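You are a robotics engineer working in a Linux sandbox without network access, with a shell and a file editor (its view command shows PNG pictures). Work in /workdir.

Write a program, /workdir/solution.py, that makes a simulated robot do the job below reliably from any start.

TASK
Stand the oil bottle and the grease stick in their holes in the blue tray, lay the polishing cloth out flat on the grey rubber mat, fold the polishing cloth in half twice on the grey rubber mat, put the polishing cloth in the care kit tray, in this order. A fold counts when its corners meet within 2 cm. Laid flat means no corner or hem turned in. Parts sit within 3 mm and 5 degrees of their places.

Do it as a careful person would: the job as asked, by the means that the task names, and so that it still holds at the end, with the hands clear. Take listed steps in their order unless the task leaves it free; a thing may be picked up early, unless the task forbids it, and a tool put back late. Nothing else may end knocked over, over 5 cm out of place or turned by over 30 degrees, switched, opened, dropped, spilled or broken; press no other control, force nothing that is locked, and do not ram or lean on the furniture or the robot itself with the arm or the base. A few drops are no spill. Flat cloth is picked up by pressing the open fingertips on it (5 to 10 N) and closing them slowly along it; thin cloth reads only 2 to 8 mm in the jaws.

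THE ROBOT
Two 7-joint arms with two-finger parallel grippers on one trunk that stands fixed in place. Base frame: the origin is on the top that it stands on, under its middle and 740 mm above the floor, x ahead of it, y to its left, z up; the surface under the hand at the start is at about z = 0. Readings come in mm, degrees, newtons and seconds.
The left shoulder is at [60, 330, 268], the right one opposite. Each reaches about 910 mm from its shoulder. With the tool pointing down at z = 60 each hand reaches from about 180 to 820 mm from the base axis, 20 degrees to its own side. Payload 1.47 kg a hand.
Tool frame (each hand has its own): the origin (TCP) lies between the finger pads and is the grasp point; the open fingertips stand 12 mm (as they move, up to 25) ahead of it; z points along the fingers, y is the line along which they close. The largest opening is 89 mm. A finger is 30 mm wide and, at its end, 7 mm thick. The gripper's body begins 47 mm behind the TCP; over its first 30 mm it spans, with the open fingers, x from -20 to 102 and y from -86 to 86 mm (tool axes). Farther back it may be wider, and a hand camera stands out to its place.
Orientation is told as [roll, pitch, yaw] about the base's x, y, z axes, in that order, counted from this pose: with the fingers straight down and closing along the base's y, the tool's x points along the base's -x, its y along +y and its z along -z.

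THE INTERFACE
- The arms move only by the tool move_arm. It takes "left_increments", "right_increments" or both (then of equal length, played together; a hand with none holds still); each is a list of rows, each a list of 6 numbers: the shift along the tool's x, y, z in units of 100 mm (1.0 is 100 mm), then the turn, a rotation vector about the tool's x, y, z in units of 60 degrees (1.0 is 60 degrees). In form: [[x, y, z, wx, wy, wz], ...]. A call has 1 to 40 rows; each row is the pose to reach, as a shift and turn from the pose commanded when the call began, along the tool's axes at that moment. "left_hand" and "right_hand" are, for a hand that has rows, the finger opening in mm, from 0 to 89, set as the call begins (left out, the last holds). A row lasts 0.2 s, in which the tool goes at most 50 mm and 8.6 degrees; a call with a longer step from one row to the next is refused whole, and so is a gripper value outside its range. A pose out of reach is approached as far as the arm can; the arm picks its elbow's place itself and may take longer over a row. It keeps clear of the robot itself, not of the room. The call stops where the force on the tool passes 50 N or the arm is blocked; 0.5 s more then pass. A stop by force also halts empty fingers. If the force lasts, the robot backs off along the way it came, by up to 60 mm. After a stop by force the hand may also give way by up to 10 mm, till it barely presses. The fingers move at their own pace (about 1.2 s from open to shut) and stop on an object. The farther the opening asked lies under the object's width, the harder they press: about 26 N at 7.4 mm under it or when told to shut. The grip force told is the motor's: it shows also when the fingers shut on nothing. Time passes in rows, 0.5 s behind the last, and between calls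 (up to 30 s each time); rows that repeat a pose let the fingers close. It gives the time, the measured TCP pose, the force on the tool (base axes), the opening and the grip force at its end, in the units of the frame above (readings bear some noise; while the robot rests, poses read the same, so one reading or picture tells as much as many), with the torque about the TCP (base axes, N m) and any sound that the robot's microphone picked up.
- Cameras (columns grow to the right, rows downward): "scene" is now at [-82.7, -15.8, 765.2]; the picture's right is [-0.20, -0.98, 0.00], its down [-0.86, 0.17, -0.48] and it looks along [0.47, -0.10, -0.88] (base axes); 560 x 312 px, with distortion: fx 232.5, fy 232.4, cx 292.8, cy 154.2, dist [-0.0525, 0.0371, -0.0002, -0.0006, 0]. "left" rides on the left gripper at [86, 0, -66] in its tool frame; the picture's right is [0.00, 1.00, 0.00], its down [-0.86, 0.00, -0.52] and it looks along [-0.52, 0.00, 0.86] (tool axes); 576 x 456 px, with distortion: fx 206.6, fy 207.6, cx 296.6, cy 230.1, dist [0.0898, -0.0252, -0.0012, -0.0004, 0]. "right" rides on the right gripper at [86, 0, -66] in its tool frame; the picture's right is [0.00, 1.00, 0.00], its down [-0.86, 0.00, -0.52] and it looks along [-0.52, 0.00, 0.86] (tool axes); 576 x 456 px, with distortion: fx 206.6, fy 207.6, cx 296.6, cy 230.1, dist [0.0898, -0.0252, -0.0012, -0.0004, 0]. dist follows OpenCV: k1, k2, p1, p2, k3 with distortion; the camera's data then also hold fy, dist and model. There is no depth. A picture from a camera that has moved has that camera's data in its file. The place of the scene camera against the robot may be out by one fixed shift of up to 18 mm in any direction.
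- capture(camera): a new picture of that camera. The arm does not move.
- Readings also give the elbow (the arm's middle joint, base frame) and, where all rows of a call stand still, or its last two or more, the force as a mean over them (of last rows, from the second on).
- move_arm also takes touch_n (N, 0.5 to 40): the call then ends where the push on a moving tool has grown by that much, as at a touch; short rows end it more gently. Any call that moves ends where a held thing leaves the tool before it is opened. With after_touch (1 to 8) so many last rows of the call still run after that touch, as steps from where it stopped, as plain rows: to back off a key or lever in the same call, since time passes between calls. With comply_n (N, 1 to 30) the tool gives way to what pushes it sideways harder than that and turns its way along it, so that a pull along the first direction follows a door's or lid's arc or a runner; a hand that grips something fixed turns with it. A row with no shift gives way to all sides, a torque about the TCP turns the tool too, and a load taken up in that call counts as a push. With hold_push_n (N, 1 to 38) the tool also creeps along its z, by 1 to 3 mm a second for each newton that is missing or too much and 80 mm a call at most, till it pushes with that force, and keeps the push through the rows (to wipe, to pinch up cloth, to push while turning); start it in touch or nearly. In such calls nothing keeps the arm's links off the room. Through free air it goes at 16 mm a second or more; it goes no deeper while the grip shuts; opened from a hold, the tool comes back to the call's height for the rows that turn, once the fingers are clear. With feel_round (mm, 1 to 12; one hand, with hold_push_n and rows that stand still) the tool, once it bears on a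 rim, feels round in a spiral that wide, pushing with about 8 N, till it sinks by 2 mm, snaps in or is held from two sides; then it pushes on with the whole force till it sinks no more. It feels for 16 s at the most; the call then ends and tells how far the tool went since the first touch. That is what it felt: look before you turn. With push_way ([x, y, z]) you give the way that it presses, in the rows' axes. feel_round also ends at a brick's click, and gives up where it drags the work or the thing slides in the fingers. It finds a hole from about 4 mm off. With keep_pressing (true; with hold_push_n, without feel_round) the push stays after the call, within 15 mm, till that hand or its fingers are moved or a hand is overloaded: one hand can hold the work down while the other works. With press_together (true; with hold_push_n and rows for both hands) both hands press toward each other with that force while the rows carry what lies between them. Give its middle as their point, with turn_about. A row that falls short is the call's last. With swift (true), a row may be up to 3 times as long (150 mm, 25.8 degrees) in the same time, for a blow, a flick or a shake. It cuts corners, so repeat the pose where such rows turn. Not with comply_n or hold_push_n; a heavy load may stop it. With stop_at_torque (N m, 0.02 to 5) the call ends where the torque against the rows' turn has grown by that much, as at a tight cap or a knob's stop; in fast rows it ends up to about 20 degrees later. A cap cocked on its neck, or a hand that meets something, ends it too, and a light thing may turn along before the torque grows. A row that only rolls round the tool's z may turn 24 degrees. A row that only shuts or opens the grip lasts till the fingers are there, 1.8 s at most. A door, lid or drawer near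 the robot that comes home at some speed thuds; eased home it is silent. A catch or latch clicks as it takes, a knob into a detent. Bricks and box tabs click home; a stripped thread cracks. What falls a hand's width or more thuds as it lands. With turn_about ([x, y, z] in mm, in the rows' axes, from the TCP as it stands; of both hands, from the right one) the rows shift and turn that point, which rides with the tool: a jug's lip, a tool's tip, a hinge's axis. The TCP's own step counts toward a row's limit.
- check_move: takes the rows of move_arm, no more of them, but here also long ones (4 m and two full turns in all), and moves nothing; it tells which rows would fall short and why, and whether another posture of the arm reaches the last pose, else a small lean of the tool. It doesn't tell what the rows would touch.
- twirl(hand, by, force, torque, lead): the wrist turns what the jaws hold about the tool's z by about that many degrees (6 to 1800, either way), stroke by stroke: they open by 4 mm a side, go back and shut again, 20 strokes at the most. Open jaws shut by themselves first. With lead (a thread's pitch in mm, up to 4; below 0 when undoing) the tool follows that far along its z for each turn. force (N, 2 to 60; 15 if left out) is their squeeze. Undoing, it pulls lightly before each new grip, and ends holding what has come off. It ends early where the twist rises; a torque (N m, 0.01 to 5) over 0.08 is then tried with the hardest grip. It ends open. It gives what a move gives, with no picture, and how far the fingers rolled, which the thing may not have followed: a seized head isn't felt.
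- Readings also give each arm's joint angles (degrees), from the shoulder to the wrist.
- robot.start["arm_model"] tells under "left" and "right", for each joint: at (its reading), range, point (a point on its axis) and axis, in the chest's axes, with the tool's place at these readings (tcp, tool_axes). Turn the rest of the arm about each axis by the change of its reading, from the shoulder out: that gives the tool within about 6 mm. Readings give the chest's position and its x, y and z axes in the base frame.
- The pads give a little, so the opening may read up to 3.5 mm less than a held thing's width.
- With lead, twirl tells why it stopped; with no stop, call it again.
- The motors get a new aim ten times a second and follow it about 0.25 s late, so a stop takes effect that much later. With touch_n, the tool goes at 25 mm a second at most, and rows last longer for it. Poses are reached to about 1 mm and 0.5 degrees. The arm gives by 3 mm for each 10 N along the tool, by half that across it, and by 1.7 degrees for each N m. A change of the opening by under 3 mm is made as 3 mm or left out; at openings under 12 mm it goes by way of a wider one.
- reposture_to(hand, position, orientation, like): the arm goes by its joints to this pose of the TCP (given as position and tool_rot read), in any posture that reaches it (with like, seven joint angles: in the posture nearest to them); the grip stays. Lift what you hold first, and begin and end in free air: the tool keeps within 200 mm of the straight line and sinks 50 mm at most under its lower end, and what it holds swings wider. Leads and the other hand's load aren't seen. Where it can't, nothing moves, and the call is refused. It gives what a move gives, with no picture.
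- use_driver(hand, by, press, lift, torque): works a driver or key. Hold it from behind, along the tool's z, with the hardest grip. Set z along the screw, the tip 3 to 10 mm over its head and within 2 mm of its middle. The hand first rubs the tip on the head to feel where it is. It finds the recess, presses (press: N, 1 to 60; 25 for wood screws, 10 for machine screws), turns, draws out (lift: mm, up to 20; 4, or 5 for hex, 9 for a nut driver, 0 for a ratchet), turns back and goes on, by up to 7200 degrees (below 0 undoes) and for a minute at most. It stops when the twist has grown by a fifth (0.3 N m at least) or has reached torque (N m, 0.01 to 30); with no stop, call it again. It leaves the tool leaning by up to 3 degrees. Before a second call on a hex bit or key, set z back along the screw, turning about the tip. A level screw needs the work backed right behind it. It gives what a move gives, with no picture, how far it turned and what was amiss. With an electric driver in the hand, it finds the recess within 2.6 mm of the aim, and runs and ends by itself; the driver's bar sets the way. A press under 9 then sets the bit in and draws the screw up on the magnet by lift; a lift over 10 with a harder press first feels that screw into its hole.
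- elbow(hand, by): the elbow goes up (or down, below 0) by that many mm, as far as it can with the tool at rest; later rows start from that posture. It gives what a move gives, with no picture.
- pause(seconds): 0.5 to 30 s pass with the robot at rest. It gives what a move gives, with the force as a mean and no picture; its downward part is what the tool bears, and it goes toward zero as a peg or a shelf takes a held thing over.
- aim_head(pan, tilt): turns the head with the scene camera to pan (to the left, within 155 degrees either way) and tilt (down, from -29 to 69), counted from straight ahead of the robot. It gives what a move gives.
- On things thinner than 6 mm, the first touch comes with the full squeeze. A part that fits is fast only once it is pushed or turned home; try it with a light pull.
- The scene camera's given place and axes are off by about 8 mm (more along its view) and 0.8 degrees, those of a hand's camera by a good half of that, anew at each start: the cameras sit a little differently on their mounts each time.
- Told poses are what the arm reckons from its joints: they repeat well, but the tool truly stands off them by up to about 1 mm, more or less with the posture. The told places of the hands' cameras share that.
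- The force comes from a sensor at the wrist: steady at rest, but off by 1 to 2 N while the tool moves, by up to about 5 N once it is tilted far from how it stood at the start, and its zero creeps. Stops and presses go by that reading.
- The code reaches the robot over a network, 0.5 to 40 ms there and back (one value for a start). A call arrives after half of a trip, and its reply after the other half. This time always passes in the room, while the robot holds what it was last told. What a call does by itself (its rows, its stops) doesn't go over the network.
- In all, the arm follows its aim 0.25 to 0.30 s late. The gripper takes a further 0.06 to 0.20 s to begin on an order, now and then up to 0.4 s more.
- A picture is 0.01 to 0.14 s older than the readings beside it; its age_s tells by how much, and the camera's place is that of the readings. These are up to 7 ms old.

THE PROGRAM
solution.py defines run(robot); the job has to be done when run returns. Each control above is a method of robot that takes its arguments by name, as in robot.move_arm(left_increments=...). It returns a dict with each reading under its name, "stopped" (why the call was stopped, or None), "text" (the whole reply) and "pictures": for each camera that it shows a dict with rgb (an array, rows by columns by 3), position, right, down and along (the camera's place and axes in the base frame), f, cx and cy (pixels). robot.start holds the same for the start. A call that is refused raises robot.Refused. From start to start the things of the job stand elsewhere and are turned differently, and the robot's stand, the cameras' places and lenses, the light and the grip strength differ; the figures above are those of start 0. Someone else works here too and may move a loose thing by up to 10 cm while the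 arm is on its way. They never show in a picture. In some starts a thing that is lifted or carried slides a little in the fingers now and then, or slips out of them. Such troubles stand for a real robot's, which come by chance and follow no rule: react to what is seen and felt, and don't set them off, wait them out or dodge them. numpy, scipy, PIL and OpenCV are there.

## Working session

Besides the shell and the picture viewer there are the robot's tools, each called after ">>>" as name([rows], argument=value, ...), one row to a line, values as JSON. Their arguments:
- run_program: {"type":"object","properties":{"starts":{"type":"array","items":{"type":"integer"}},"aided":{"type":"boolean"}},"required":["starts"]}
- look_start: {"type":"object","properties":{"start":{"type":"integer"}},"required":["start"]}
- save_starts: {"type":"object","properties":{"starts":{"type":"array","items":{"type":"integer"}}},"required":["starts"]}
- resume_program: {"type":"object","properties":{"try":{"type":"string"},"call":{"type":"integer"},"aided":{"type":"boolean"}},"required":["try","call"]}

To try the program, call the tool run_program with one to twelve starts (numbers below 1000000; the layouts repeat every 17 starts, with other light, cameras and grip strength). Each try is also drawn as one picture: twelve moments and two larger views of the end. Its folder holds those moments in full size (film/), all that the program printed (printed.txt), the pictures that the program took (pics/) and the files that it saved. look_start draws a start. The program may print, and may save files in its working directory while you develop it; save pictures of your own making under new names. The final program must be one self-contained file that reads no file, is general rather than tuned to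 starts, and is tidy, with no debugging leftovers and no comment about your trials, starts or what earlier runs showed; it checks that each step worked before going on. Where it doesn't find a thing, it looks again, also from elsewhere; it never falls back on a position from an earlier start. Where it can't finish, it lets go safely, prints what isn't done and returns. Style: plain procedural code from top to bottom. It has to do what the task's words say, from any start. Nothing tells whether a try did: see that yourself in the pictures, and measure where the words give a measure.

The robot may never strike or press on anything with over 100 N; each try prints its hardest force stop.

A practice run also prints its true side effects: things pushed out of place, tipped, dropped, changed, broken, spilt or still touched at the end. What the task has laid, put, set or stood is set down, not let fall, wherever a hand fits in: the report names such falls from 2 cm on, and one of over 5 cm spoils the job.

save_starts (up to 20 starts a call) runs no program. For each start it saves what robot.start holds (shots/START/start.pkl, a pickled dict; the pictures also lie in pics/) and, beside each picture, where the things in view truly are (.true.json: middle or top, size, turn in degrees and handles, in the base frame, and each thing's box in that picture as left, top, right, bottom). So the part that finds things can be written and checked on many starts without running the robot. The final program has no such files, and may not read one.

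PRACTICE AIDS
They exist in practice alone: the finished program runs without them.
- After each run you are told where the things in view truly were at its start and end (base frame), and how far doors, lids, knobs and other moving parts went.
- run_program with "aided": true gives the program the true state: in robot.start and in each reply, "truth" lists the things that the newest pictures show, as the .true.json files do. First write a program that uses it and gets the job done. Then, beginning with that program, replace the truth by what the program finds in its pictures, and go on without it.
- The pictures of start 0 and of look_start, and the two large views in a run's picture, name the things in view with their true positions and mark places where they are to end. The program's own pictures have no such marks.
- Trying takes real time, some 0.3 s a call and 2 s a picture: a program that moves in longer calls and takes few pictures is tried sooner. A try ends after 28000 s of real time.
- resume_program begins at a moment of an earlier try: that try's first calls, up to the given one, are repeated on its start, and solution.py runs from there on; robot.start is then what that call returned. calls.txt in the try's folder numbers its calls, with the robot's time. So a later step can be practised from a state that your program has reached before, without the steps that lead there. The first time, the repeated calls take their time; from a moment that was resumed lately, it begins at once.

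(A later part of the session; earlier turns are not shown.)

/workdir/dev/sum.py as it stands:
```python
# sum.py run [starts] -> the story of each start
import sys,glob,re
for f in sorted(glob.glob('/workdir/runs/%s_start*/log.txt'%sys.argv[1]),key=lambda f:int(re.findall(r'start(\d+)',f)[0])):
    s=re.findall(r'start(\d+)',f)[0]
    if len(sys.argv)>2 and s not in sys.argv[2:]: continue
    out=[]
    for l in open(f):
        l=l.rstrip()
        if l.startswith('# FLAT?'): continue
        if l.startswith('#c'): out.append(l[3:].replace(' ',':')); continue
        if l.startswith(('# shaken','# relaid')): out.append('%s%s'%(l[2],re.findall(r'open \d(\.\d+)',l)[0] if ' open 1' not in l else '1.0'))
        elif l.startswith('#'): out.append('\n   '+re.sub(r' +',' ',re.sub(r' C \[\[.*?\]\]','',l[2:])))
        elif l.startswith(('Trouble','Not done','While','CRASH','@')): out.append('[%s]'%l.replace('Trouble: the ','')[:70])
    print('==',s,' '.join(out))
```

```bash
cd /workdir; cat src/p4_fold.py src/p5_run.py; cat dev/x7.py; cat dev/build.sh
```

```text
# ---------------------------------------------------------------- lifting the cloth by a fold line
# The fingers pinch up a ridge at each end of the line. Both halves then hang from it and are trailed down together.

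def ridge_pose(grip, gap, z):
    """Fingers astride a fold line, with the outer edges of their tips at its end. A pitch lifts the inner edges."""
    end, inward, pitch, flip = grip
    tilt = leaning(inward, pitch)
    R = tilt @ tool(bearing(inward) + flip)
    return at(end, z + 30 * max(-way(pitch)[1], 0)) + 15 * tilt @ at(inward, 0) - tips_ahead(gap) * R[:, 2], R


def stations_of(middle, turned, lay, end, body, roll):
    """The places and turns of a held fold line's middle, from the pinch to the end of the lay."""
    places = way_along(lay, end, body)
    if roll:
        places[-1][2] = MAT_Z + 4 + 25 * way(roll)[1]
    top = at(middle, places[0][2])
    turns = [leaning(body, share * roll) @ turn(share * turned * UP) for share in (0.33, 0.67, 1)]
    return ([(at(middle, MAT_Z), np.eye(3)), (top, np.eye(3))]
            + [(top + share * (places[0] - top), T) for share, T in zip((0.33, 0.67), turns)]
            + [(place, turns[-1]) for place in places])


def course_of(pose, stations):
    return [(place + T @ (pose[0] - stations[0][0]), T @ pose[1]) for place, T in stations]


def course_cost(hand, course):
    """How far poses are out of reach, or too near the last joint's ends or what the hand must not touch."""
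    tips = [p + TIP * R[:, 2] for p, R in course]
    yaws = [bearing(-R[:, 0]) for _, R in course]
    return 3 * max(overreach(hand, *pose, 20) for pose in course) + max(nearness(hand, tip) for tip in tips) + yaw_cost(hand, tips, yaws)


def arms_crowding(poses):
    """By how much one hand's wrist comes too near the other arm, seen from above."""
    wrists = {hand: (p - 247 * R[:, 2])[:2] for hand, (p, R) in poses.items()}
    arms = {hand: np.linspace(G["shoulder"][hand][:2], wrists[hand], 12) for hand in HANDS}
    return max(190 - min(length(arms[hand] - wrists[OTHER[hand]]).min() for hand in HANDS), 0)


def pitches_for(inward, loose):
    """The pitches that suit a fold line's end: on one layer, at loose hems, or on the crease of a fold."""
    return (0, -14, 14) if loose is None else (20,) if inward @ loose < 0 else (8,)


def ridge_grips(ends, loose, stations=None):
    """The cost, grips and courses of the best way to pinch a fold line's ends and take it through these stations.

    Where the cloth is folded already, loose points from its crease to its hems.
    """
    grips, courses, total = {}, {}, 0
    for hand, end in ends.items():
        options, inward = [], unit(ends[OTHER[hand]] - end)
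        for pitch, flip in itertools.product(pitches_for(inward, loose), FLIPS[1 if loose is None else 2]):
            pose = ridge_pose((end, inward, pitch, flip), 0, MAT_Z)
            course = course_of(pose, stations) if stations else [pose]
            options.append((course_cost(hand, course) + abs(pitch) + flip / 10, (end, inward, pitch, flip), course))
        cost, grips[hand], courses[hand] = min(options, key=lambda option: option[0])
        total += cost
    return total + max(arms_crowding(dict(zip(courses, poses))) for poses in zip(*courses.values())), grips, courses


def sequel_cost(layers, middle, body):
    """How badly it suits the next step that a fold lies at middle, with its hems toward body."""
    if layers == 2:
        return abs(wrap(bearing(body) - bearing(-way_into_bay()))) / 3
    lines = [{hand: middle + a * SIDE[hand] * CLOTH / 4 * body for hand in HANDS} for a in (-1, 1)]
    return min(ridge_grips(ends, body)[0] + (hem_between(*ends.values())[1] / 12) ** 2 for ends in lines)


def plan_fold(lines, layers):
    """The best grips on one of these fold lines, and the stations of a lay that leaves the cloth well on the mat."""
    loose = None if layers == 1 else G["body"]
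    choices = [dict(zip(HANDS, ends)) for line in lines for ends in (line, line[::-1])]
    choices = sorted(choices, key=lambda ends: ridge_grips(ends, loose)[0])[:2]
    places = []
    for facing, side, shift in itertools.product(range(-90, 91, 15), (1, -1), grid((0, 0), 90, 30).reshape(-1, 2)):
        body, across = side * way(facing), way(facing + 90)
        middle = G["mat"][0] + shift @ [body, across]
        margin = -beyond_mat([middle + (a * body + b * across * 2 / layers) * CLOTH / 4 for a in (-1, 1) for b in (-1, 1)]).max()
        if margin > 0:
            places.append((1.5 * max(20 - margin, 0) + length(shift) / 20 + sequel_cost(layers, middle, body), facing, middle, body))
    plans = []
    for (cost, facing, middle, body), ends in itertools.product(sorted(places, key=lambda place: place[0])[:150], choices):
        centre, facing_now, _ = hem_between(*ends.values())
        for roll, lay in itertools.product(ROLLS[layers], FOLD_LAYS):
            stations = stations_of(centre, wrap(facing - facing_now), lay, middle - (CLOTH / 4 - 25) * body, body, roll)
            awkward, grips, courses = ridge_grips(ends, loose, stations)
            hem = stations[4][0][:2] + np.outer((-1, 0, 1), way(facing + 90)) * CLOTH / 2 / layers
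            awkward += 3 * max(30 - beyond_tray(hem).min(), 0) + abs(wrap(facing - facing_now)) / 10
            plans.append((cost + awkward - roll - lay[0][0] / 3, courses, grips, stations, middle, body))
    plans.sort(key=lambda plan: plan[0])
    return next((plan for plan in plans[:60] if in_reach(plan[1])), plans[0])[2:]


def hover_over(grips, gap):
    """Bring the hands over their grips from outside, so that they cannot meet on the way."""
    travel({hand: ridge_pose((grip[0] - 40 * grip[1], *grip[1:]), gap, 110) for hand, grip in grips.items()}, grip=gap, exact=False)
    move({hand: [ridge_pose(grip, gap, 42)] for hand, grip in grips.items()}, rest=1)


def hem_ahead(hand, grip, gap):
    """How far inward from a grip the cloth begins, on the worse of the two fingers' sides."""
    end, inward = grip[:2]
    steps = np.arange(-30, 30, 0.25)
    asides = np.outer((-1, 1), (gap / 2 - 7, gap / 2 + 14))[..., None, None] * way(bearing(inward) + 90)
    yellow = colour(capture(hand), "yellow", at(end + steps[:, None] * inward + asides, MAT_Z + LAYER)) > 0.5
    if yellow[..., 0].any() or not yellow.any(-1).all():
        raise RuntimeError("the cloth is no longer where it was")
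    return steps[yellow.argmax(-1)].mean(1).max()


def slid(grip, by, pitch=None):
    end, inward, own_pitch, flip = grip
    return end + by * inward, inward, own_pitch if pitch is None else pitch, flip


def press_down(grips, gap, above=10):
    move({hand: [ridge_pose(grip, gap, above + rise) for rise in (12, 0)] for hand, grip in grips.items()}, step=15, rest=2)
    press_on(grips)


def shift_pressed(grips, goals, gaps, shares):
    """While the fingers press on the cloth, take them from one set of grips and one gap to another."""
    paths = {}
    for hand, grip in grips.items():
        by, pitch = (goals[hand][0] - grip[0]) @ grip[1], goals[hand][2] - grip[2]
        paths[hand] = [ridge_pose(slid(grip, share * by, grip[2] + share * pitch), gaps[0] + share * (gaps[1] - gaps[0]), 0)
                       for share in (0, *shares)]
    work_pressed(paths, gaps[1] if gaps[1] != gaps[0] else None)
    return goals


def close_ridge(grips):
    for gaps in itertools.pairwise(RIDGE_GAPS):
        shift_pressed(grips, grips, gaps, (0.5, 1))


def bare_lower_hem(grips, hand, gap):
    """Draw the upper hem back with flat fingertips, and rock them over onto the hem below.

    Fingers that close on the upper layer alone only drag it over the lower one.
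    """
    pitch = grips[hand][2]
    grips = {**grips, hand: slid(grips[hand], hem_ahead(hand, grips[hand], gap) - 13, 0)}
    press_down(grips, gap)
    grips = shift_pressed(grips, {**grips, hand: slid(grips[hand], 14)}, (gap, gap), (0.25, 0.5, 0.75, 1, 1))
    more = hem_ahead(hand, grips[hand], gap) + 2
    if more > 14:
        raise RuntimeError("the hems do not lie together")
    grips = shift_pressed(grips, {**grips, hand: slid(grips[hand], more)}, (gap, gap), (0.5, 1))
    return shift_pressed(grips, {**grips, hand: slid(grips[hand], 0, pitch)}, (gap, gap), (0.3, 0.6, 1, 1, 1))


def lay_down(grips, stations):
    """Take the pinched fold line, a little slack, through a lay's stations. Let it go and draw the fingers out."""
    courses = {hand: course_of((pose_of(hand)[0] + at(grip[1], 0), ridge_pose(grip, 0, 0)[1]), stations) for hand, grip in grips.items()}
    take_up(grips)
    move({hand: course[1:5] for hand, course in courses.items()}, step=30, rest=2)
    move({hand: course[5:] for hand, course in courses.items()}, step=25, rest=1)
    release(grips, 36)
    away = {hand: shifted(hand, -50 * pose_of(hand)[1][:, 2]) for hand in grips}
    move({hand: [pose, (at(pose[0], CLEAR), tool(yaw_now(hand)))] for hand, pose in away.items()}, exact=False)


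def lying_as(outline, size):
    """The cloth's corners. It has to lie as a rectangle of this size."""
    corners = corners_of(outline)
    if corners is None or np.abs(np.sort(sides_of(corners)) - np.repeat(size, 2) - 4).max() > 18:
        G["folds"] = None
        raise RuntimeError("the cloth does not lie as it should")
    return corners


def edge_middle(corners, outline, direction):
    """The middle of the cloth's side that faces a direction, and the way inward from it."""
    middles = (corners + np.roll(corners, -1, 0)) / 2
    middle = middles[np.argmax(middles @ direction)]
    inward = unit(corners.mean(0) - middle)
    depth, aside = local(outline, middle, bearing(inward)).T
    return middle + np.median(depth[(np.abs(aside) < 35) & (depth < 50)]) * inward, inward


def fold(layers):
    """Fold the cloth in half, from one layer or from two."""
    _, outline = find_cloth()
    corners = lying_as(outline, (CLOTH / layers, CLOTH))
    directions = unit(np.diff(corners[:3], axis=0)) if layers == 1 else [G["body"]]
    lines = [[edge_middle(corners, outline, a * direction)[0] for a in (1, -1)] for direction in directions]
    grips, stations, middle, body = plan_fold(lines, layers)
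    hover_over(grips, RIDGE_GAPS[0])
    if layers == 1:
        grips = {hand: slid(grip, hem_ahead(hand, grip, RIDGE_GAPS[0]) + 7) for hand, grip in grips.items()}
        press_down(grips, RIDGE_GAPS[0])
    else:
        loose = max(HANDS, key=lambda hand: grips[hand][0] @ G["body"])
        grips = bare_lower_hem({**grips, OTHER[loose]: slid(grips[OTHER[loose]], 9)}, loose, RIDGE_GAPS[0])
    G["folds"] = None
    close_ridge(grips)
    lay_down(grips, stations)
    if layers == 2:
        G["loose"] = 90 * np.sign(wrap(bearing(stations[-1][1] @ at(G["body"], 0)) - bearing(body)))
    G["cloth"], G["body"], G["folds"] = middle, body, layers


# ---------------------------------------------------------------- checking that the corners meet

def loose_corner(outline):
    """The corner of the twice folded cloth where all its hems meet, and the ways outward across them."""
    box = box_of(outline)
    body = max(unit(np.roll(box, -1, 0) - box), key=lambda side: side @ G["body"])
    axes = np.array([body, way(bearing(body) + G["loose"])])
    return box[np.argmax(box @ axes.sum(0))], axes


def hem_depth(picture, corner, out, along, z):
    """How far inside the cloth's edge the innermost hem lies at a corner. A hem shows as a faint dark line."""
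    depth, slope = np.meshgrid(np.arange(-8, 40, 0.5), np.linspace(-0.25, 0.25, 11))
    run = np.arange(18, 56, 2)
    lines = corner - (depth[..., None] + slope[..., None] * run)[..., None] * out - run[:, None] * along
    inside, edge = (colour(picture, "redness", at(lines - by * out, z)) for by in (1.5, -1))
    contrast, midway = np.percentile((inside - edge) / (inside + 10), 30, axis=-1), depth + slope * run.mean()
    plain = (contrast > 0.035) & (midway > -3)
    if not plain.any():
        return 0
    return (depth + 8 * slope).flat[np.argmax(contrast * (plain & (midway > midway[plain].max() - 3)))]


def close_look(corner, inward):
    """A picture from just above a corner of the folded cloth, the outline about that corner, and its height."""
    spot = corner + 20 * inward
    picture, z = look_down(nearer_hand(spot), spot, 115), ground_height(spot) + 4 * LAYER
    outline = cloth_outline(picture, corner, 120, z)
    if outline is None or length(outline - corner).min() > 35:
        raise RuntimeError("the cloth is no longer where it was")
    return picture, outline[length(outline - corner) < 50], z


def top_layer_lag(corner, axes):
    """Look closely at the loose corner: where it is, and how far the top layer stops short of it either way."""
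    picture, outline, z = close_look(corner, -axes.sum(0))
    corner = (outline @ axes.T).max(0) @ axes
    return corner, np.maximum([hem_depth(picture, corner, *ways, z) for ways in (axes, axes[::-1])], 0)


def bottom_layer_lag(corner, axes):
    """How far the hidden bottom layer stops short of the loose corner: it reaches half the cloth's length from each fold."""
    lags = []
    for out, along in (axes, axes[::-1]):
        depth, aside = ((corner - close_look(corner - CLOTH / 2 * out, out / 2 - along)[1]) @ np.c_[out, along]).T
        lags.append(np.median(depth[(aside > 12) & (depth > depth.max() - 12)]) - (CLOTH / 2 - 3))
    return np.maximum(lags, 0)


def require_meeting(lag, most):
    """Have the cloth folded anew if its corners are too far apart, and there is time."""
    if length(lag) > most and G["reading"]["t"] < PATIENCE - 300:
        G["folds"] = None
        raise RuntimeError("the cloth's corners are %.0f mm apart" % length(lag))
    if length(lag) > 20:
        print("Not done: the cloth's corners are %.0f mm apart" % length(lag))


def even_out():
    """Stroke the top layer of the twice folded cloth out to the other corners, and see that they meet."""
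    corner, axes = loose_corner(find_cloth()[1])
    corner, lag = top_layer_lag(corner, axes)
    require_meeting(bottom_layer_lag(corner, axes), 19)
    shift = np.clip(lag + (2, -2), 0, 24) @ axes
    if length(shift) > 5:
        spot = corner - (lag + 45) @ axes
        stroke({min(HANDS, key=lambda hand: landing(hand, spot, shift)[0]): (spot, shift)})
        corner, lag = top_layer_lag(corner, axes)
    require_meeting(lag, 16)


# ---------------------------------------------------------------- putting the cloth in the tray

def bay_middle():
    return G["tray"][0] + BAY_OFFSET * way(G["tray"][1])


def way_into_bay():
    """The direction from the mat into the bay, square to one of its low walls."""
    return max((way(G["tray"][1] + angle) for angle in (90, 180, 270)), key=lambda entry: entry @ (bay_middle() - G["mat"][0]))


def draw_into_bay(edge, inward):
    """Take the folded cloth by the middle of its last fold, and draw it low over the tray's wall."""
    entry = way_into_bay()
    end = bay_middle() + (104 - PINCH_FOLDED[-1][0]) * entry
    tips = [at(edge + 20 * inward, 40), *way_along([step for step in INTO_BAY if step[0] <= max((end - edge) @ entry, 0)], end, -entry)]
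    turns = np.r_[0, np.full(len(tips) - 1, wrap(bearing(-entry) - bearing(inward)))]
    grips = {"left": (edge, inward, best_yaw("left", tips, bearing(inward) + 90 + turns))}
    hover_for_pinch(grips, PINCH_FOLDED)
    close_on(grips, {"left": capture("left")}, 16, 4 * LAYER, PINCH_FOLDED)
    G["body"] = unit(inward - entry)
    move({"left": poses_along("left", tips, yaw_now("left") + turns)}, step=20, rest=1)
    release(["left"], 45)
    move({"left": [shifted("left", 70 * UP)]})
    G["cloth"], G["body"] = bay_middle(), -entry


def in_bay(outline):
    return np.abs(local(outline, bay_middle(), G["tray"][1])).max() < BAY / 2 + 6


def stow_cloth():
    for _ in range(3):
        find_tray()
        _, outline = find_cloth()
        if in_bay(outline) and 0.2 < area(outline) / CLOTH ** 2 < 0.33:
            return require_meeting(top_layer_lag(*loose_corner(outline))[1], 20)
        draw_into_bay(*edge_middle(lying_as(outline, (CLOTH / 2, CLOTH / 2)), outline, -G["body"]))
    raise RuntimeError("the cloth did not come to lie in the tray")


# ---------------------------------------------------------------- the job

def begin(robot):
    cameras = HANDS + ("scene",)
    G.update({"robot": robot, "reading": robot.start, "holding": {}, "stowed": {}, "tray": None, "hole end": None,
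              "cloth": None, "last hem": None, "inward": {}, "folds": None, "dice": np.random.default_rng(0),
              "mount": {c: np.zeros(6) for c in cameras}, "gain": {c: np.ones(3) for c in cameras},
              "shoulder": {h: np.add(robot.start["chest position"], robot.start["arm_model"][h]["point"][1]) for h in HANDS}})


def see_to_cloth():
    """Go on from as many folds as the cloth is known to have."""
    if G["folds"] is None:
        flatten()
    if G["folds"] == 0:
        fold(1)
    if G["folds"] == 1:
        fold(2)
        even_out()
    stow_cloth()


def worked(tries, step, *arguments):
    for _ in range(tries):
        try:
            step(*arguments)
            return True
        except RuntimeError as trouble:
            print("Trouble:", trouble)
            let_go()
        except TimeoutError as trouble:
            print("Giving up:", trouble)
            break
    return False


def run(robot):
    begin(robot)
    steps = [("finding the mat", 3, find_mat), *(("standing the %s in its hole" % name, 6, stow_part, name) for name in PARTS),
             ("flattening, folding and stowing the cloth", 20, see_to_cloth)]
    for k, (_, *step) in enumerate(steps):
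        if not worked(*step):
            print("Not done:", "; ".join(step[0] for step in steps[k:]))
            break
    worked(2, travel, {})
PATIENCE = 850
import os
START = int(os.getcwd().split("start")[-1]) if "start" in os.getcwd().split("/")[-1] else 0
def _after(name, text, then=None):
    f = globals()[name]
    def _w(*a, **k):
        out = f(*a, **k)
        print(text(*a), "t%.0f" % G["reading"]["t"], _cloth())
        if then: then()
        return out
    globals()[name] = _w
_after("shake_out", lambda *a: "# shaken")
_after("lay_again", lambda *a: "# relaid")
_after("pinch_top", lambda *a: "# TOP PINCHED")
_after("lies_spread", lambda c: "# FLAT? " + ("none" if c is None else "%s mat %.0f" % (sides_of(c).round(), beyond_mat(c).max())))
_sl = slack_lines
def slack_lines(outline):
    lines = _sl(outline); print("#c <%s>" % ",".join("%.0f" % s for s, _ in lines)); return lines
_st = stroke
def stroke(strokes):
    _st(strokes)
    if G["folds"] == 2: say("STROKED %s" % [s.round().tolist() for _, s in strokes.values()])
    else: print("#c P%s=%.2f" % ("/".join("%.0f" % length(s) for _, s in strokes.values()), D["truth"]["polishing cloth"]["lies_open"]))
_cs = corner_seen
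def corner_seen(picture, corner, inward):
    q, fault = _cs(picture, corner, inward); c = true_corners(); k = length(c[:, :2] - q).argmin()
    print("#c %d f%.0f(%.0f,z%.0f)" % (k, fault, length(c[k, :2] - q), c[k, 2]))
    return q, fault
_after("flatten", lambda: "# FLAT sides %s z %s" % (sides_of(true_corners()).round(), true_corners()[:, 2]))
_pl = play
def play(*a, **k):
    s = _pl(*a, **k)
    if s and "touch_n" not in k and "left the tool" not in s: print("# STOP", s[:120], reading("left", "joint angles"), reading("right", "joint angles"))
    return s
_ld = lay_down
def lay_down(grips, stations):
    centre, facing, _ = hem_between(*map(fingertips, HANDS)); ahead = (true_corners()[:, :2] - centre[:2]) @ way(facing)
    _ld(grips, stations)
    body = unit((stations[4][0] - stations[-1][0])[:2]); side = np.sign(body @ way(hem_between(*map(fingertips, HANDS))[1]))
    G["tops"] = G.get("tops", [])[-1:] + [side * ahead > 0]
    G["roll"] = np.degrees(np.arccos(stations[-1][1][2, 2]))
def layers_true():
    t1, t2 = G["tops"]; return true_corners()[np.argsort(np.where(t2, np.where(t1, 3, 2), np.where(t1, 0, 1)))]
def frame():
    return np.array([G["body"], way(bearing(G["body"]) + G["loose"])])
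def offs():
    c = layers_true(); l = (c[:, :2] - c[:3, :2].mean(0)) @ frame().T
    return " ".join("(%3.0f %3.0f z%2.0f)" % (*p, z) for p, z in zip(l, c[:, 2])) + " max %.0f" % max(length(a - b) for a in c for b in c)
def say(what): print("# " + what, offs(), "t%.0f" % G["reading"]["t"], _cloth())
def fold1_text():
    c, top = true_corners(), G["tops"][-1]; t = way(bearing(G["body"]) + 90); out = []
    for e in (1, -1):
        ks = np.argsort(e * c[:, :2] @ t)[2:]; ks = ks[np.argsort(top[ks])]; d = c[ks[1]] - c[ks[0]]
        out.append("T-B (%3.0f out %3.0f) zB%2.0f zT%2.0f" % (d[:2] @ G["body"], e * d[:2] @ t, c[ks[0], 2], c[ks[1], 2]))
    return " | ".join(out)
_after("fold", lambda n: "# FOLD1 " + fold1_text() if n == 1 else "# FOLD2 r%.0f " % G["roll"] + offs())
_tl = top_layer_lag
def top_layer_lag(corner, axes):
    corner, lag = _tl(corner, axes); l = layers_true()[:, :2] @ axes.T
    print("#c LAG%s~%s" % (str(lag.round().astype(int).tolist()).replace(" ", ""), str((l.max(0) - l[3]).round().astype(int).tolist()).replace(" ", "")))
    return corner, lag
_bl = bottom_layer_lag
def bottom_layer_lag(corner, axes):
    lag = _bl(corner, axes); l = layers_true()[:, :2] @ axes.T
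    print("#c BOT%s~%s" % (str(lag.round().astype(int).tolist()).replace(" ", ""), str((l.max(0) - l[:3].min(0)).round().astype(int).tolist()).replace(" ", "")))
    return lag
def require_meeting(lag, most):
    if length(lag) > most: print("#c REJECT%d" % most)
    if most == 20: say("STOWED")
    if length(lag) > 30 and G["reading"]["t"] < 750 or most == 20 and G["reading"]["t"] < 760:
        G["folds"] = None
        raise RuntimeError("redo")
_dib = draw_into_bay
def draw_into_bay(edge, inward):
    G["drawing"] = True
    G["draws"] = G.get("draws", START) + 1
    PINCH_FOLDED[:] = [(34, 62), (45, 62), (56, 62), (56, 46), (56, 32), (56, 18), (56, 0)] if G["draws"] % 2 else [(40, 66), (50, 66)] + [(59, gap) for gap in (66, 49, 33, 18, 0)]
    try: _dib(edge, inward)
    finally: G["drawing"] = False
    say("DRAWN %d" % PINCH_FOLDED[-1][0])
_tu = take_up
def take_up(hands):
    if G.get("drawing"): say("pinched g%.1f" % reading("left", "finger_gap"))
    _tu(hands)
    if G.get("drawing"): print("#c gap%.1f" % reading("left", "finger_gap"))


_it = in_turns
def in_turns(goals):
    out = _it(goals)
    if len(out) > 1: print("#c turns")
    return out
#!/bin/bash
# build.sh [extra.py]  -> dev solution with hooks
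cd /workdir
cat src/p[0-9]*.py dev/trace.py dev/res.py $(for f in "$@"; do echo dev/$f; done) dev/hooks.py > solution.py
python3 -m py_compile solution.py && wc -l solution.py
```

```bash
cd /workdir; python3 dev/sum.py 089 37 38 40 41 2>&1 | cut -c1-900; grep -v "^#c\|^ *[0-9]" runs/089_start37/log.txt | cut -c1-220 | head -60
```

```text
== 37 <> s.70 <> s.94 <19,17,15,10,9> P18/5=0.95 <18,15,11> r.96 <31,27,11,10> P12/5=0.96 <29,24,12> r.97 <14,10> r.93 <22,19,17,14,11,7> [fingertips met nothing to press on] <28,18,17,15,15,14> s.84 <50,46,45,35,25,19,16,8,5> P25/47=0.86 <44,43,28,21,20,15,13,9,8> P6/22=0.88 <44,44,29,20,11,10,8> P7/15=0.88 <39,36,31,27,19,13,12,6> [right hand lost its hold] <> s.63 <> [Not done: flattening, folding and stowing the cloth]
== 38 [left hand lost its hold] <> s.84 <51,45,39,33,30,22,18,17,8> [left hand fell short of its aim] <43,42,31,30,23,19,16,11,11,10> P37/13=0.89 <39,26,22,19,13,10,9,8,7> P34/11=0.85 <40,26,21,20,20,19,17,16,12> r1.0 <> 0:f2(2,z4) 1:f21(16,z15) 1:f38(18,z14) 1:f19(9,z4) 1:f4(2,z7) 2:f3(1,z7) 3:f5(1,z4) 
   FLAT sides [334. 334. 332. 337.] z [4. 7. 7. 4.] t497 top 12 open 1.00 
   FOLD1 T-B ( 8 out -1) zB11 zT13 | T-B ( 1 out -2) zB 4 zT 5 t545 top 19 open 0.51 
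   FOLD2 r35 ( -5 -2 z 5) ( 0 3 z 7) ( 5 -1 z13) ( -4 6 z18) max 15 t597 top 26 open 0.26 LAG[11,0]~[9,0] BOT[14,9]~[10,8] 
   STROKED [[-13.0, -0.0]] ( -6 -2 z 4) ( -1 3 z 6) ( 8 -0 z12) ( 6 4 z19) max 20 t639 top 26 open 0.26 LAG[2,1]~[2,0] 
   pinched g7.6 ( -9 -2 z 4) ( -0 2 z 5) ( 10 -1 z12) ( 8 3 z16) max 21 t668 top 36 open 0.23 gap6.1 
   DRAWN 56 ( -2 -3 z 6) ( -0 2 z 8) ( 3 1 z15) ( 2 4 z19) max 15 t678 top 21 open 0.26 LAG[0,0]~[1,0] 
   STOWED ( -2 -3 z 6) ( -0 2 z 8) ( 3 1 z15) ( 2 4 z19) max 15 t683 top 21 open 0.26 [Trouble: redo] <> [left hand fell short of its aim] <> 
   TOP PINCHED t703 top 33 open 0.24 s.89 <31,26,24,23,23,15,13,12> P8/29=0.90 <31,28,23,18,11,10,7> P20/18=0.94 <12,11,10,10,10,7> P11/12=0.93 <13,13,13,10,9,7,7> [Not done: flattening, folding and stowing the cloth]
== 40 <> s.99 <> [left hand lost its hold] <> s.47 <> s.87 <48,37,30,26,23,19,9,6> P27/27=0.92 <31,26,18,14,9,7> P15/23=0.94 <14,13,12,10,8,7> P11/16=0.93 <15,15,14,12,10,9> r.97 <11,11> r.98 <> 0:f7(6,z8) 0:f6(4,z8) 1:f5(3,z4) 2:f5(5,z8) 3:f5(4,z10) 
   FLAT sides [335. 337. 332. 332.] z [ 8. 4. 8. 10.] t792 top 10 open 0.98 
   FOLD1 T-B ( 6 out -2) zB11 zT14 | T-B ( 2 out -3) zB 4 zT13 t836 top 18 open 0.51 
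   FOLD2 r35 ( -9 2 z 4) ( 4 1 z 6) ( 4 -3 z20) ( -7 4 z17) max 21 t886 top 23 open 0.27 LAG[12,0]~[11,0] BOT[16,5]~[13,7] 
   STROKED [[-14.0, 0.0]] (-10 2 z 4) ( 3 0 z 6) ( 6 -2 z16) ( 0 3 z17) max 20 t926 top 23 open 0.27 LAG[0,3]~[6,0] 
   pinched g4.3 (-11 2 z 4) ( 4 0 z 6) ( 7 -2 z16) ( 1 3 z17) max 22 t964 top 38 open 0.22 gap4.1 
   DRAWN 56 ( -4 2 z 5) ( 1 1 z10) ( 2 -3 z22) ( -1 2 z23) max 18 t973 top 23 open 0.26 LAG[0,2]~[4,0] 
   STOWED ( -4 2 z 5) ( 1 1 z10) ( 2 -3 z22) ( -1 2 z23) max 18 t979 top 23 open 0.26
== 41 <> s.83 <65,58,56,51,29,14> P8/63=0.93 <42,39,31,7,6> P10/56=0.93 <30,30,15,13,8> P43/6=0.96 <26,24> P6/37=0.98 <18,16> P25/6=0.98 <20,13> [left hand lost its hold] <28,14,9> P18/28=0.97 <18,16,7> P27/5=0.97 <18,12,8> r.99 <> r1.0 <> 0:f4(5,z4) 1:f10(8,z4) 1:f6(3,z4) 2:f4(2,z4) 3:f4(3,z4) 
   FLAT sides [336. 335. 335. 334.] z [4. 4. 4. 4.] t599 top 10 open 1.00 
   FOLD1 T-B ( 8 out -2) zB10 zT10 | T-B ( 1 out -0) zB 5 zT 6 t645 top 16 open 0.52 
   FOLD2 r42 ( -3 -8 z 4) ( 2 5 z 4) ( 2 2 z14) ( -4 -2 z14) max 15 t694 top 31 open 0.27 LAG[10,7]~[6,7] BOT[13,5]~[5,13] 
   STROKED [[-12.0, 5.0]] ( -4 -8 z 4) ( 1 5 z 4) ( 2 3 z13) ( -1 4 z14) max 16 t731 top 28 open 0.26 LAG[5,2]~[3,1] 
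   pinched g7.6 (-11 -7 z 5) ( 1 4 z 4) ( 9 4 z 8) ( 7 5 z 9) max 23 t787 top 40 open 0.23 gap4.8 
   DRAWN 59 ( -2 -11 z 5) ( 2 4 z 5) ( -0 6 z14) ( -3 11 z13) max 23 t798 top 27 open 0.26 LAG[5,0]~[5,0] 
   STOWED ( -2 -11 z 5) ( 2 4 z 5) ( -0 6 z14) ( -3 11 z13) max 23 t813 top 27 open 0.26
  PIC v001_s_survey-find_mat-worked
  PIC v002_r_find_mat-worked
  PIC v003_r_find_mat-worked
  PIC v004_r_find_mat-worked
  PIC v005_l_find_mat-worked
  PIC v006_l_find_mat-worked
  PIC v007_l_find_mat-worked
>> find_mat () -> None (cpu 3.0, real 49)
  PIC v008_s_survey-find_part-stow_part
>> find_part (oil bottle) -> ([ 366.3 -289.3    0. ], [0. 0. 1.]) (cpu 0.1, real 53)
  PIC v009_r_take_part-relay_part-stow_part
>> relay_part (oil bottle, [ 366.3 -289.3    0. ], [0. 0. 1.], <(55, 4)>) -> [374.8  80.4   3. ] (cpu 0.3, real 77)
  PIC v010_s_survey-find_tray-stow_part
  PIC v011_l_find_tray-stow_part-worked
>> find_tray () -> None (cpu 0.6, real 85)
  PIC v012_l_take_part-insert_part-stow_par
  PIC v013_l_insert_part-stow_part-worked
>> held_offset (oil bottle, {pitch: -16, turned: 150, depth: 12, height: 46.63}, <>) -> [-0.4  1.4] (cpu 0.1, real 112)
  PIC v014_l_seat_part-insert_part-stow_par
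>> held_offset (oil bottle, {pitch: -16, turned: 150, depth: 12, height: 46.63}, <>) -> [-0.9  0.4] (cpu 0.0, real 116)
>> insert_part (oil bottle, [374.8  80.4   3. ], <(55, 4)>) -> None (cpu 0.4, real 130)
  PIC v015_l_stow_part-worked
>> stow_part (oil bottle) -> None (cpu 1.6, real 132)
  PIC v016_l_find_tray-stow_part
>> find_tray () -> None (cpu 0.5, real 135)
  PIC v017_s_survey-find_part-stow_part
>> find_part (grease stick) -> ([ 427.9 -324.3    0. ], [0. 0. 1.]) (cpu 0.1, real 138)
  PIC v018_r_take_part-relay_part-stow_part
>> relay_part (grease stick, [ 427.9 -324.3    0. ], [0. 0. 1.], <(55, 4)>) -> [414.8  80.4   3. ] (cpu 0.3, real 161)
  PIC v019_l_find_tray-stow_part
>> find_tray () -> None (cpu 0.6, real 169)
  PIC v020_l_take_part-insert_part-stow_par
  PIC v021_l_insert_part-stow_part-worked
>> held_offset (grease stick, {pitch: 0, turned: 150, depth: 12, height: 43.00}, <>) -> [1.9 0.4] (cpu 0.0, real 190)
  PIC v022_l_seat_part-insert_part-stow_par
>> held_offset (grease stick, {pitch: 0, turned: 150, depth: 12, height: 43.00}, <>) -> [0.9 1.3] (cpu 0.0, real 199)
>> insert_part (grease stick, [414.8  80.4   3. ], <(55, 4)>) -> None (cpu 0.3, real 209)
  PIC v023_l_stow_part-worked
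>> stow_part (grease stick) -> None (cpu 1.9, real 210)
  PIC v024_s_survey-find_cloth-pull_out
  PIC v025_r_look_at_cloth-find_cloth-pull_
# FLAT? none t157 C [[175,-255,1],[129,-136,1],[291,-80,1],[338,-200,1]] top 63 open 0.34
  PIC v026_l_pinch_edge-shake_out-flatten-s
>> on_one_level (<>, ([ 335.8 -112.3], [-0.7 -0.7], 132.85), 42, 54) -> ([ 335.8 -112.3], [-0.7 -0.7], 132.85) (cpu 0.0, real 225)
>> close_on ({left: ([ 335.8 -112.3], [-0.7 -0.7], 132.85)}, {left: <>}, 20) -> None (cpu 0.1, real 259)
>> pinch_edge (<>, <(848, 2)>) -> None (cpu 0.2, real 259)
>> drag_out (left) -> [297.2  70.6] (cpu 0.6, real 294)
  PIC v027_r_look_at_cloth-pinch_tip-shake_
  PIC v028_r_pinch_corners-pinch_tip-shake_
>> tip_near (<>, [342.2  46.5], [-0.3  0.9], 25) -> [342.5  46. ] (cpu 0.0, real 318)
>> on_one_level (<>, ([342.5  46. ], [-0.3  0.9], 199.86), 42, 54) -> ([342.5  46. ], [-0.3  0.9], 199.86) (cpu 0.0, real 318)
>> close_on ({right: ([342.5  46. ], [-0.3  0.9], 199.86)}, {right: <>}, 8) -> None (cpu 0.1, real 351)
>> pinch_corners ({right: ([342.5  46. ], [-0.3  0.9], 199.86)}) -> None (cpu 0.1, real 351)
>> stretch () -> 299.30 (cpu 0.0, real 385)
>> trail_out (299.30) -> ([254.8 200.4], [ 0.8 -0.6]) (cpu 0.8, real 411)
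  PIC v029_l_look_at_cloth-pinch_tip-shake_
  PIC v030_l_pinch_corners-pinch_tip-shake_
>> tip_near (<>, [414.3  48.1], [-0.6  0.8], 25) -> [411.6  46.1] (cpu 0.0, real 442)
>> on_one_level (<>, ([411.6  46.1], [-0.6  0.8], 216.70), 42, 54) -> ([411.6  46.1], [-0.6  0.8], 216.70) (cpu 0.0, real 442)
>> close_on ({left: ([411.6  46.1], [-0.6  0.8], 216.70)}, {left: <>}, 8) -> None (cpu 0.1, real 472)
```

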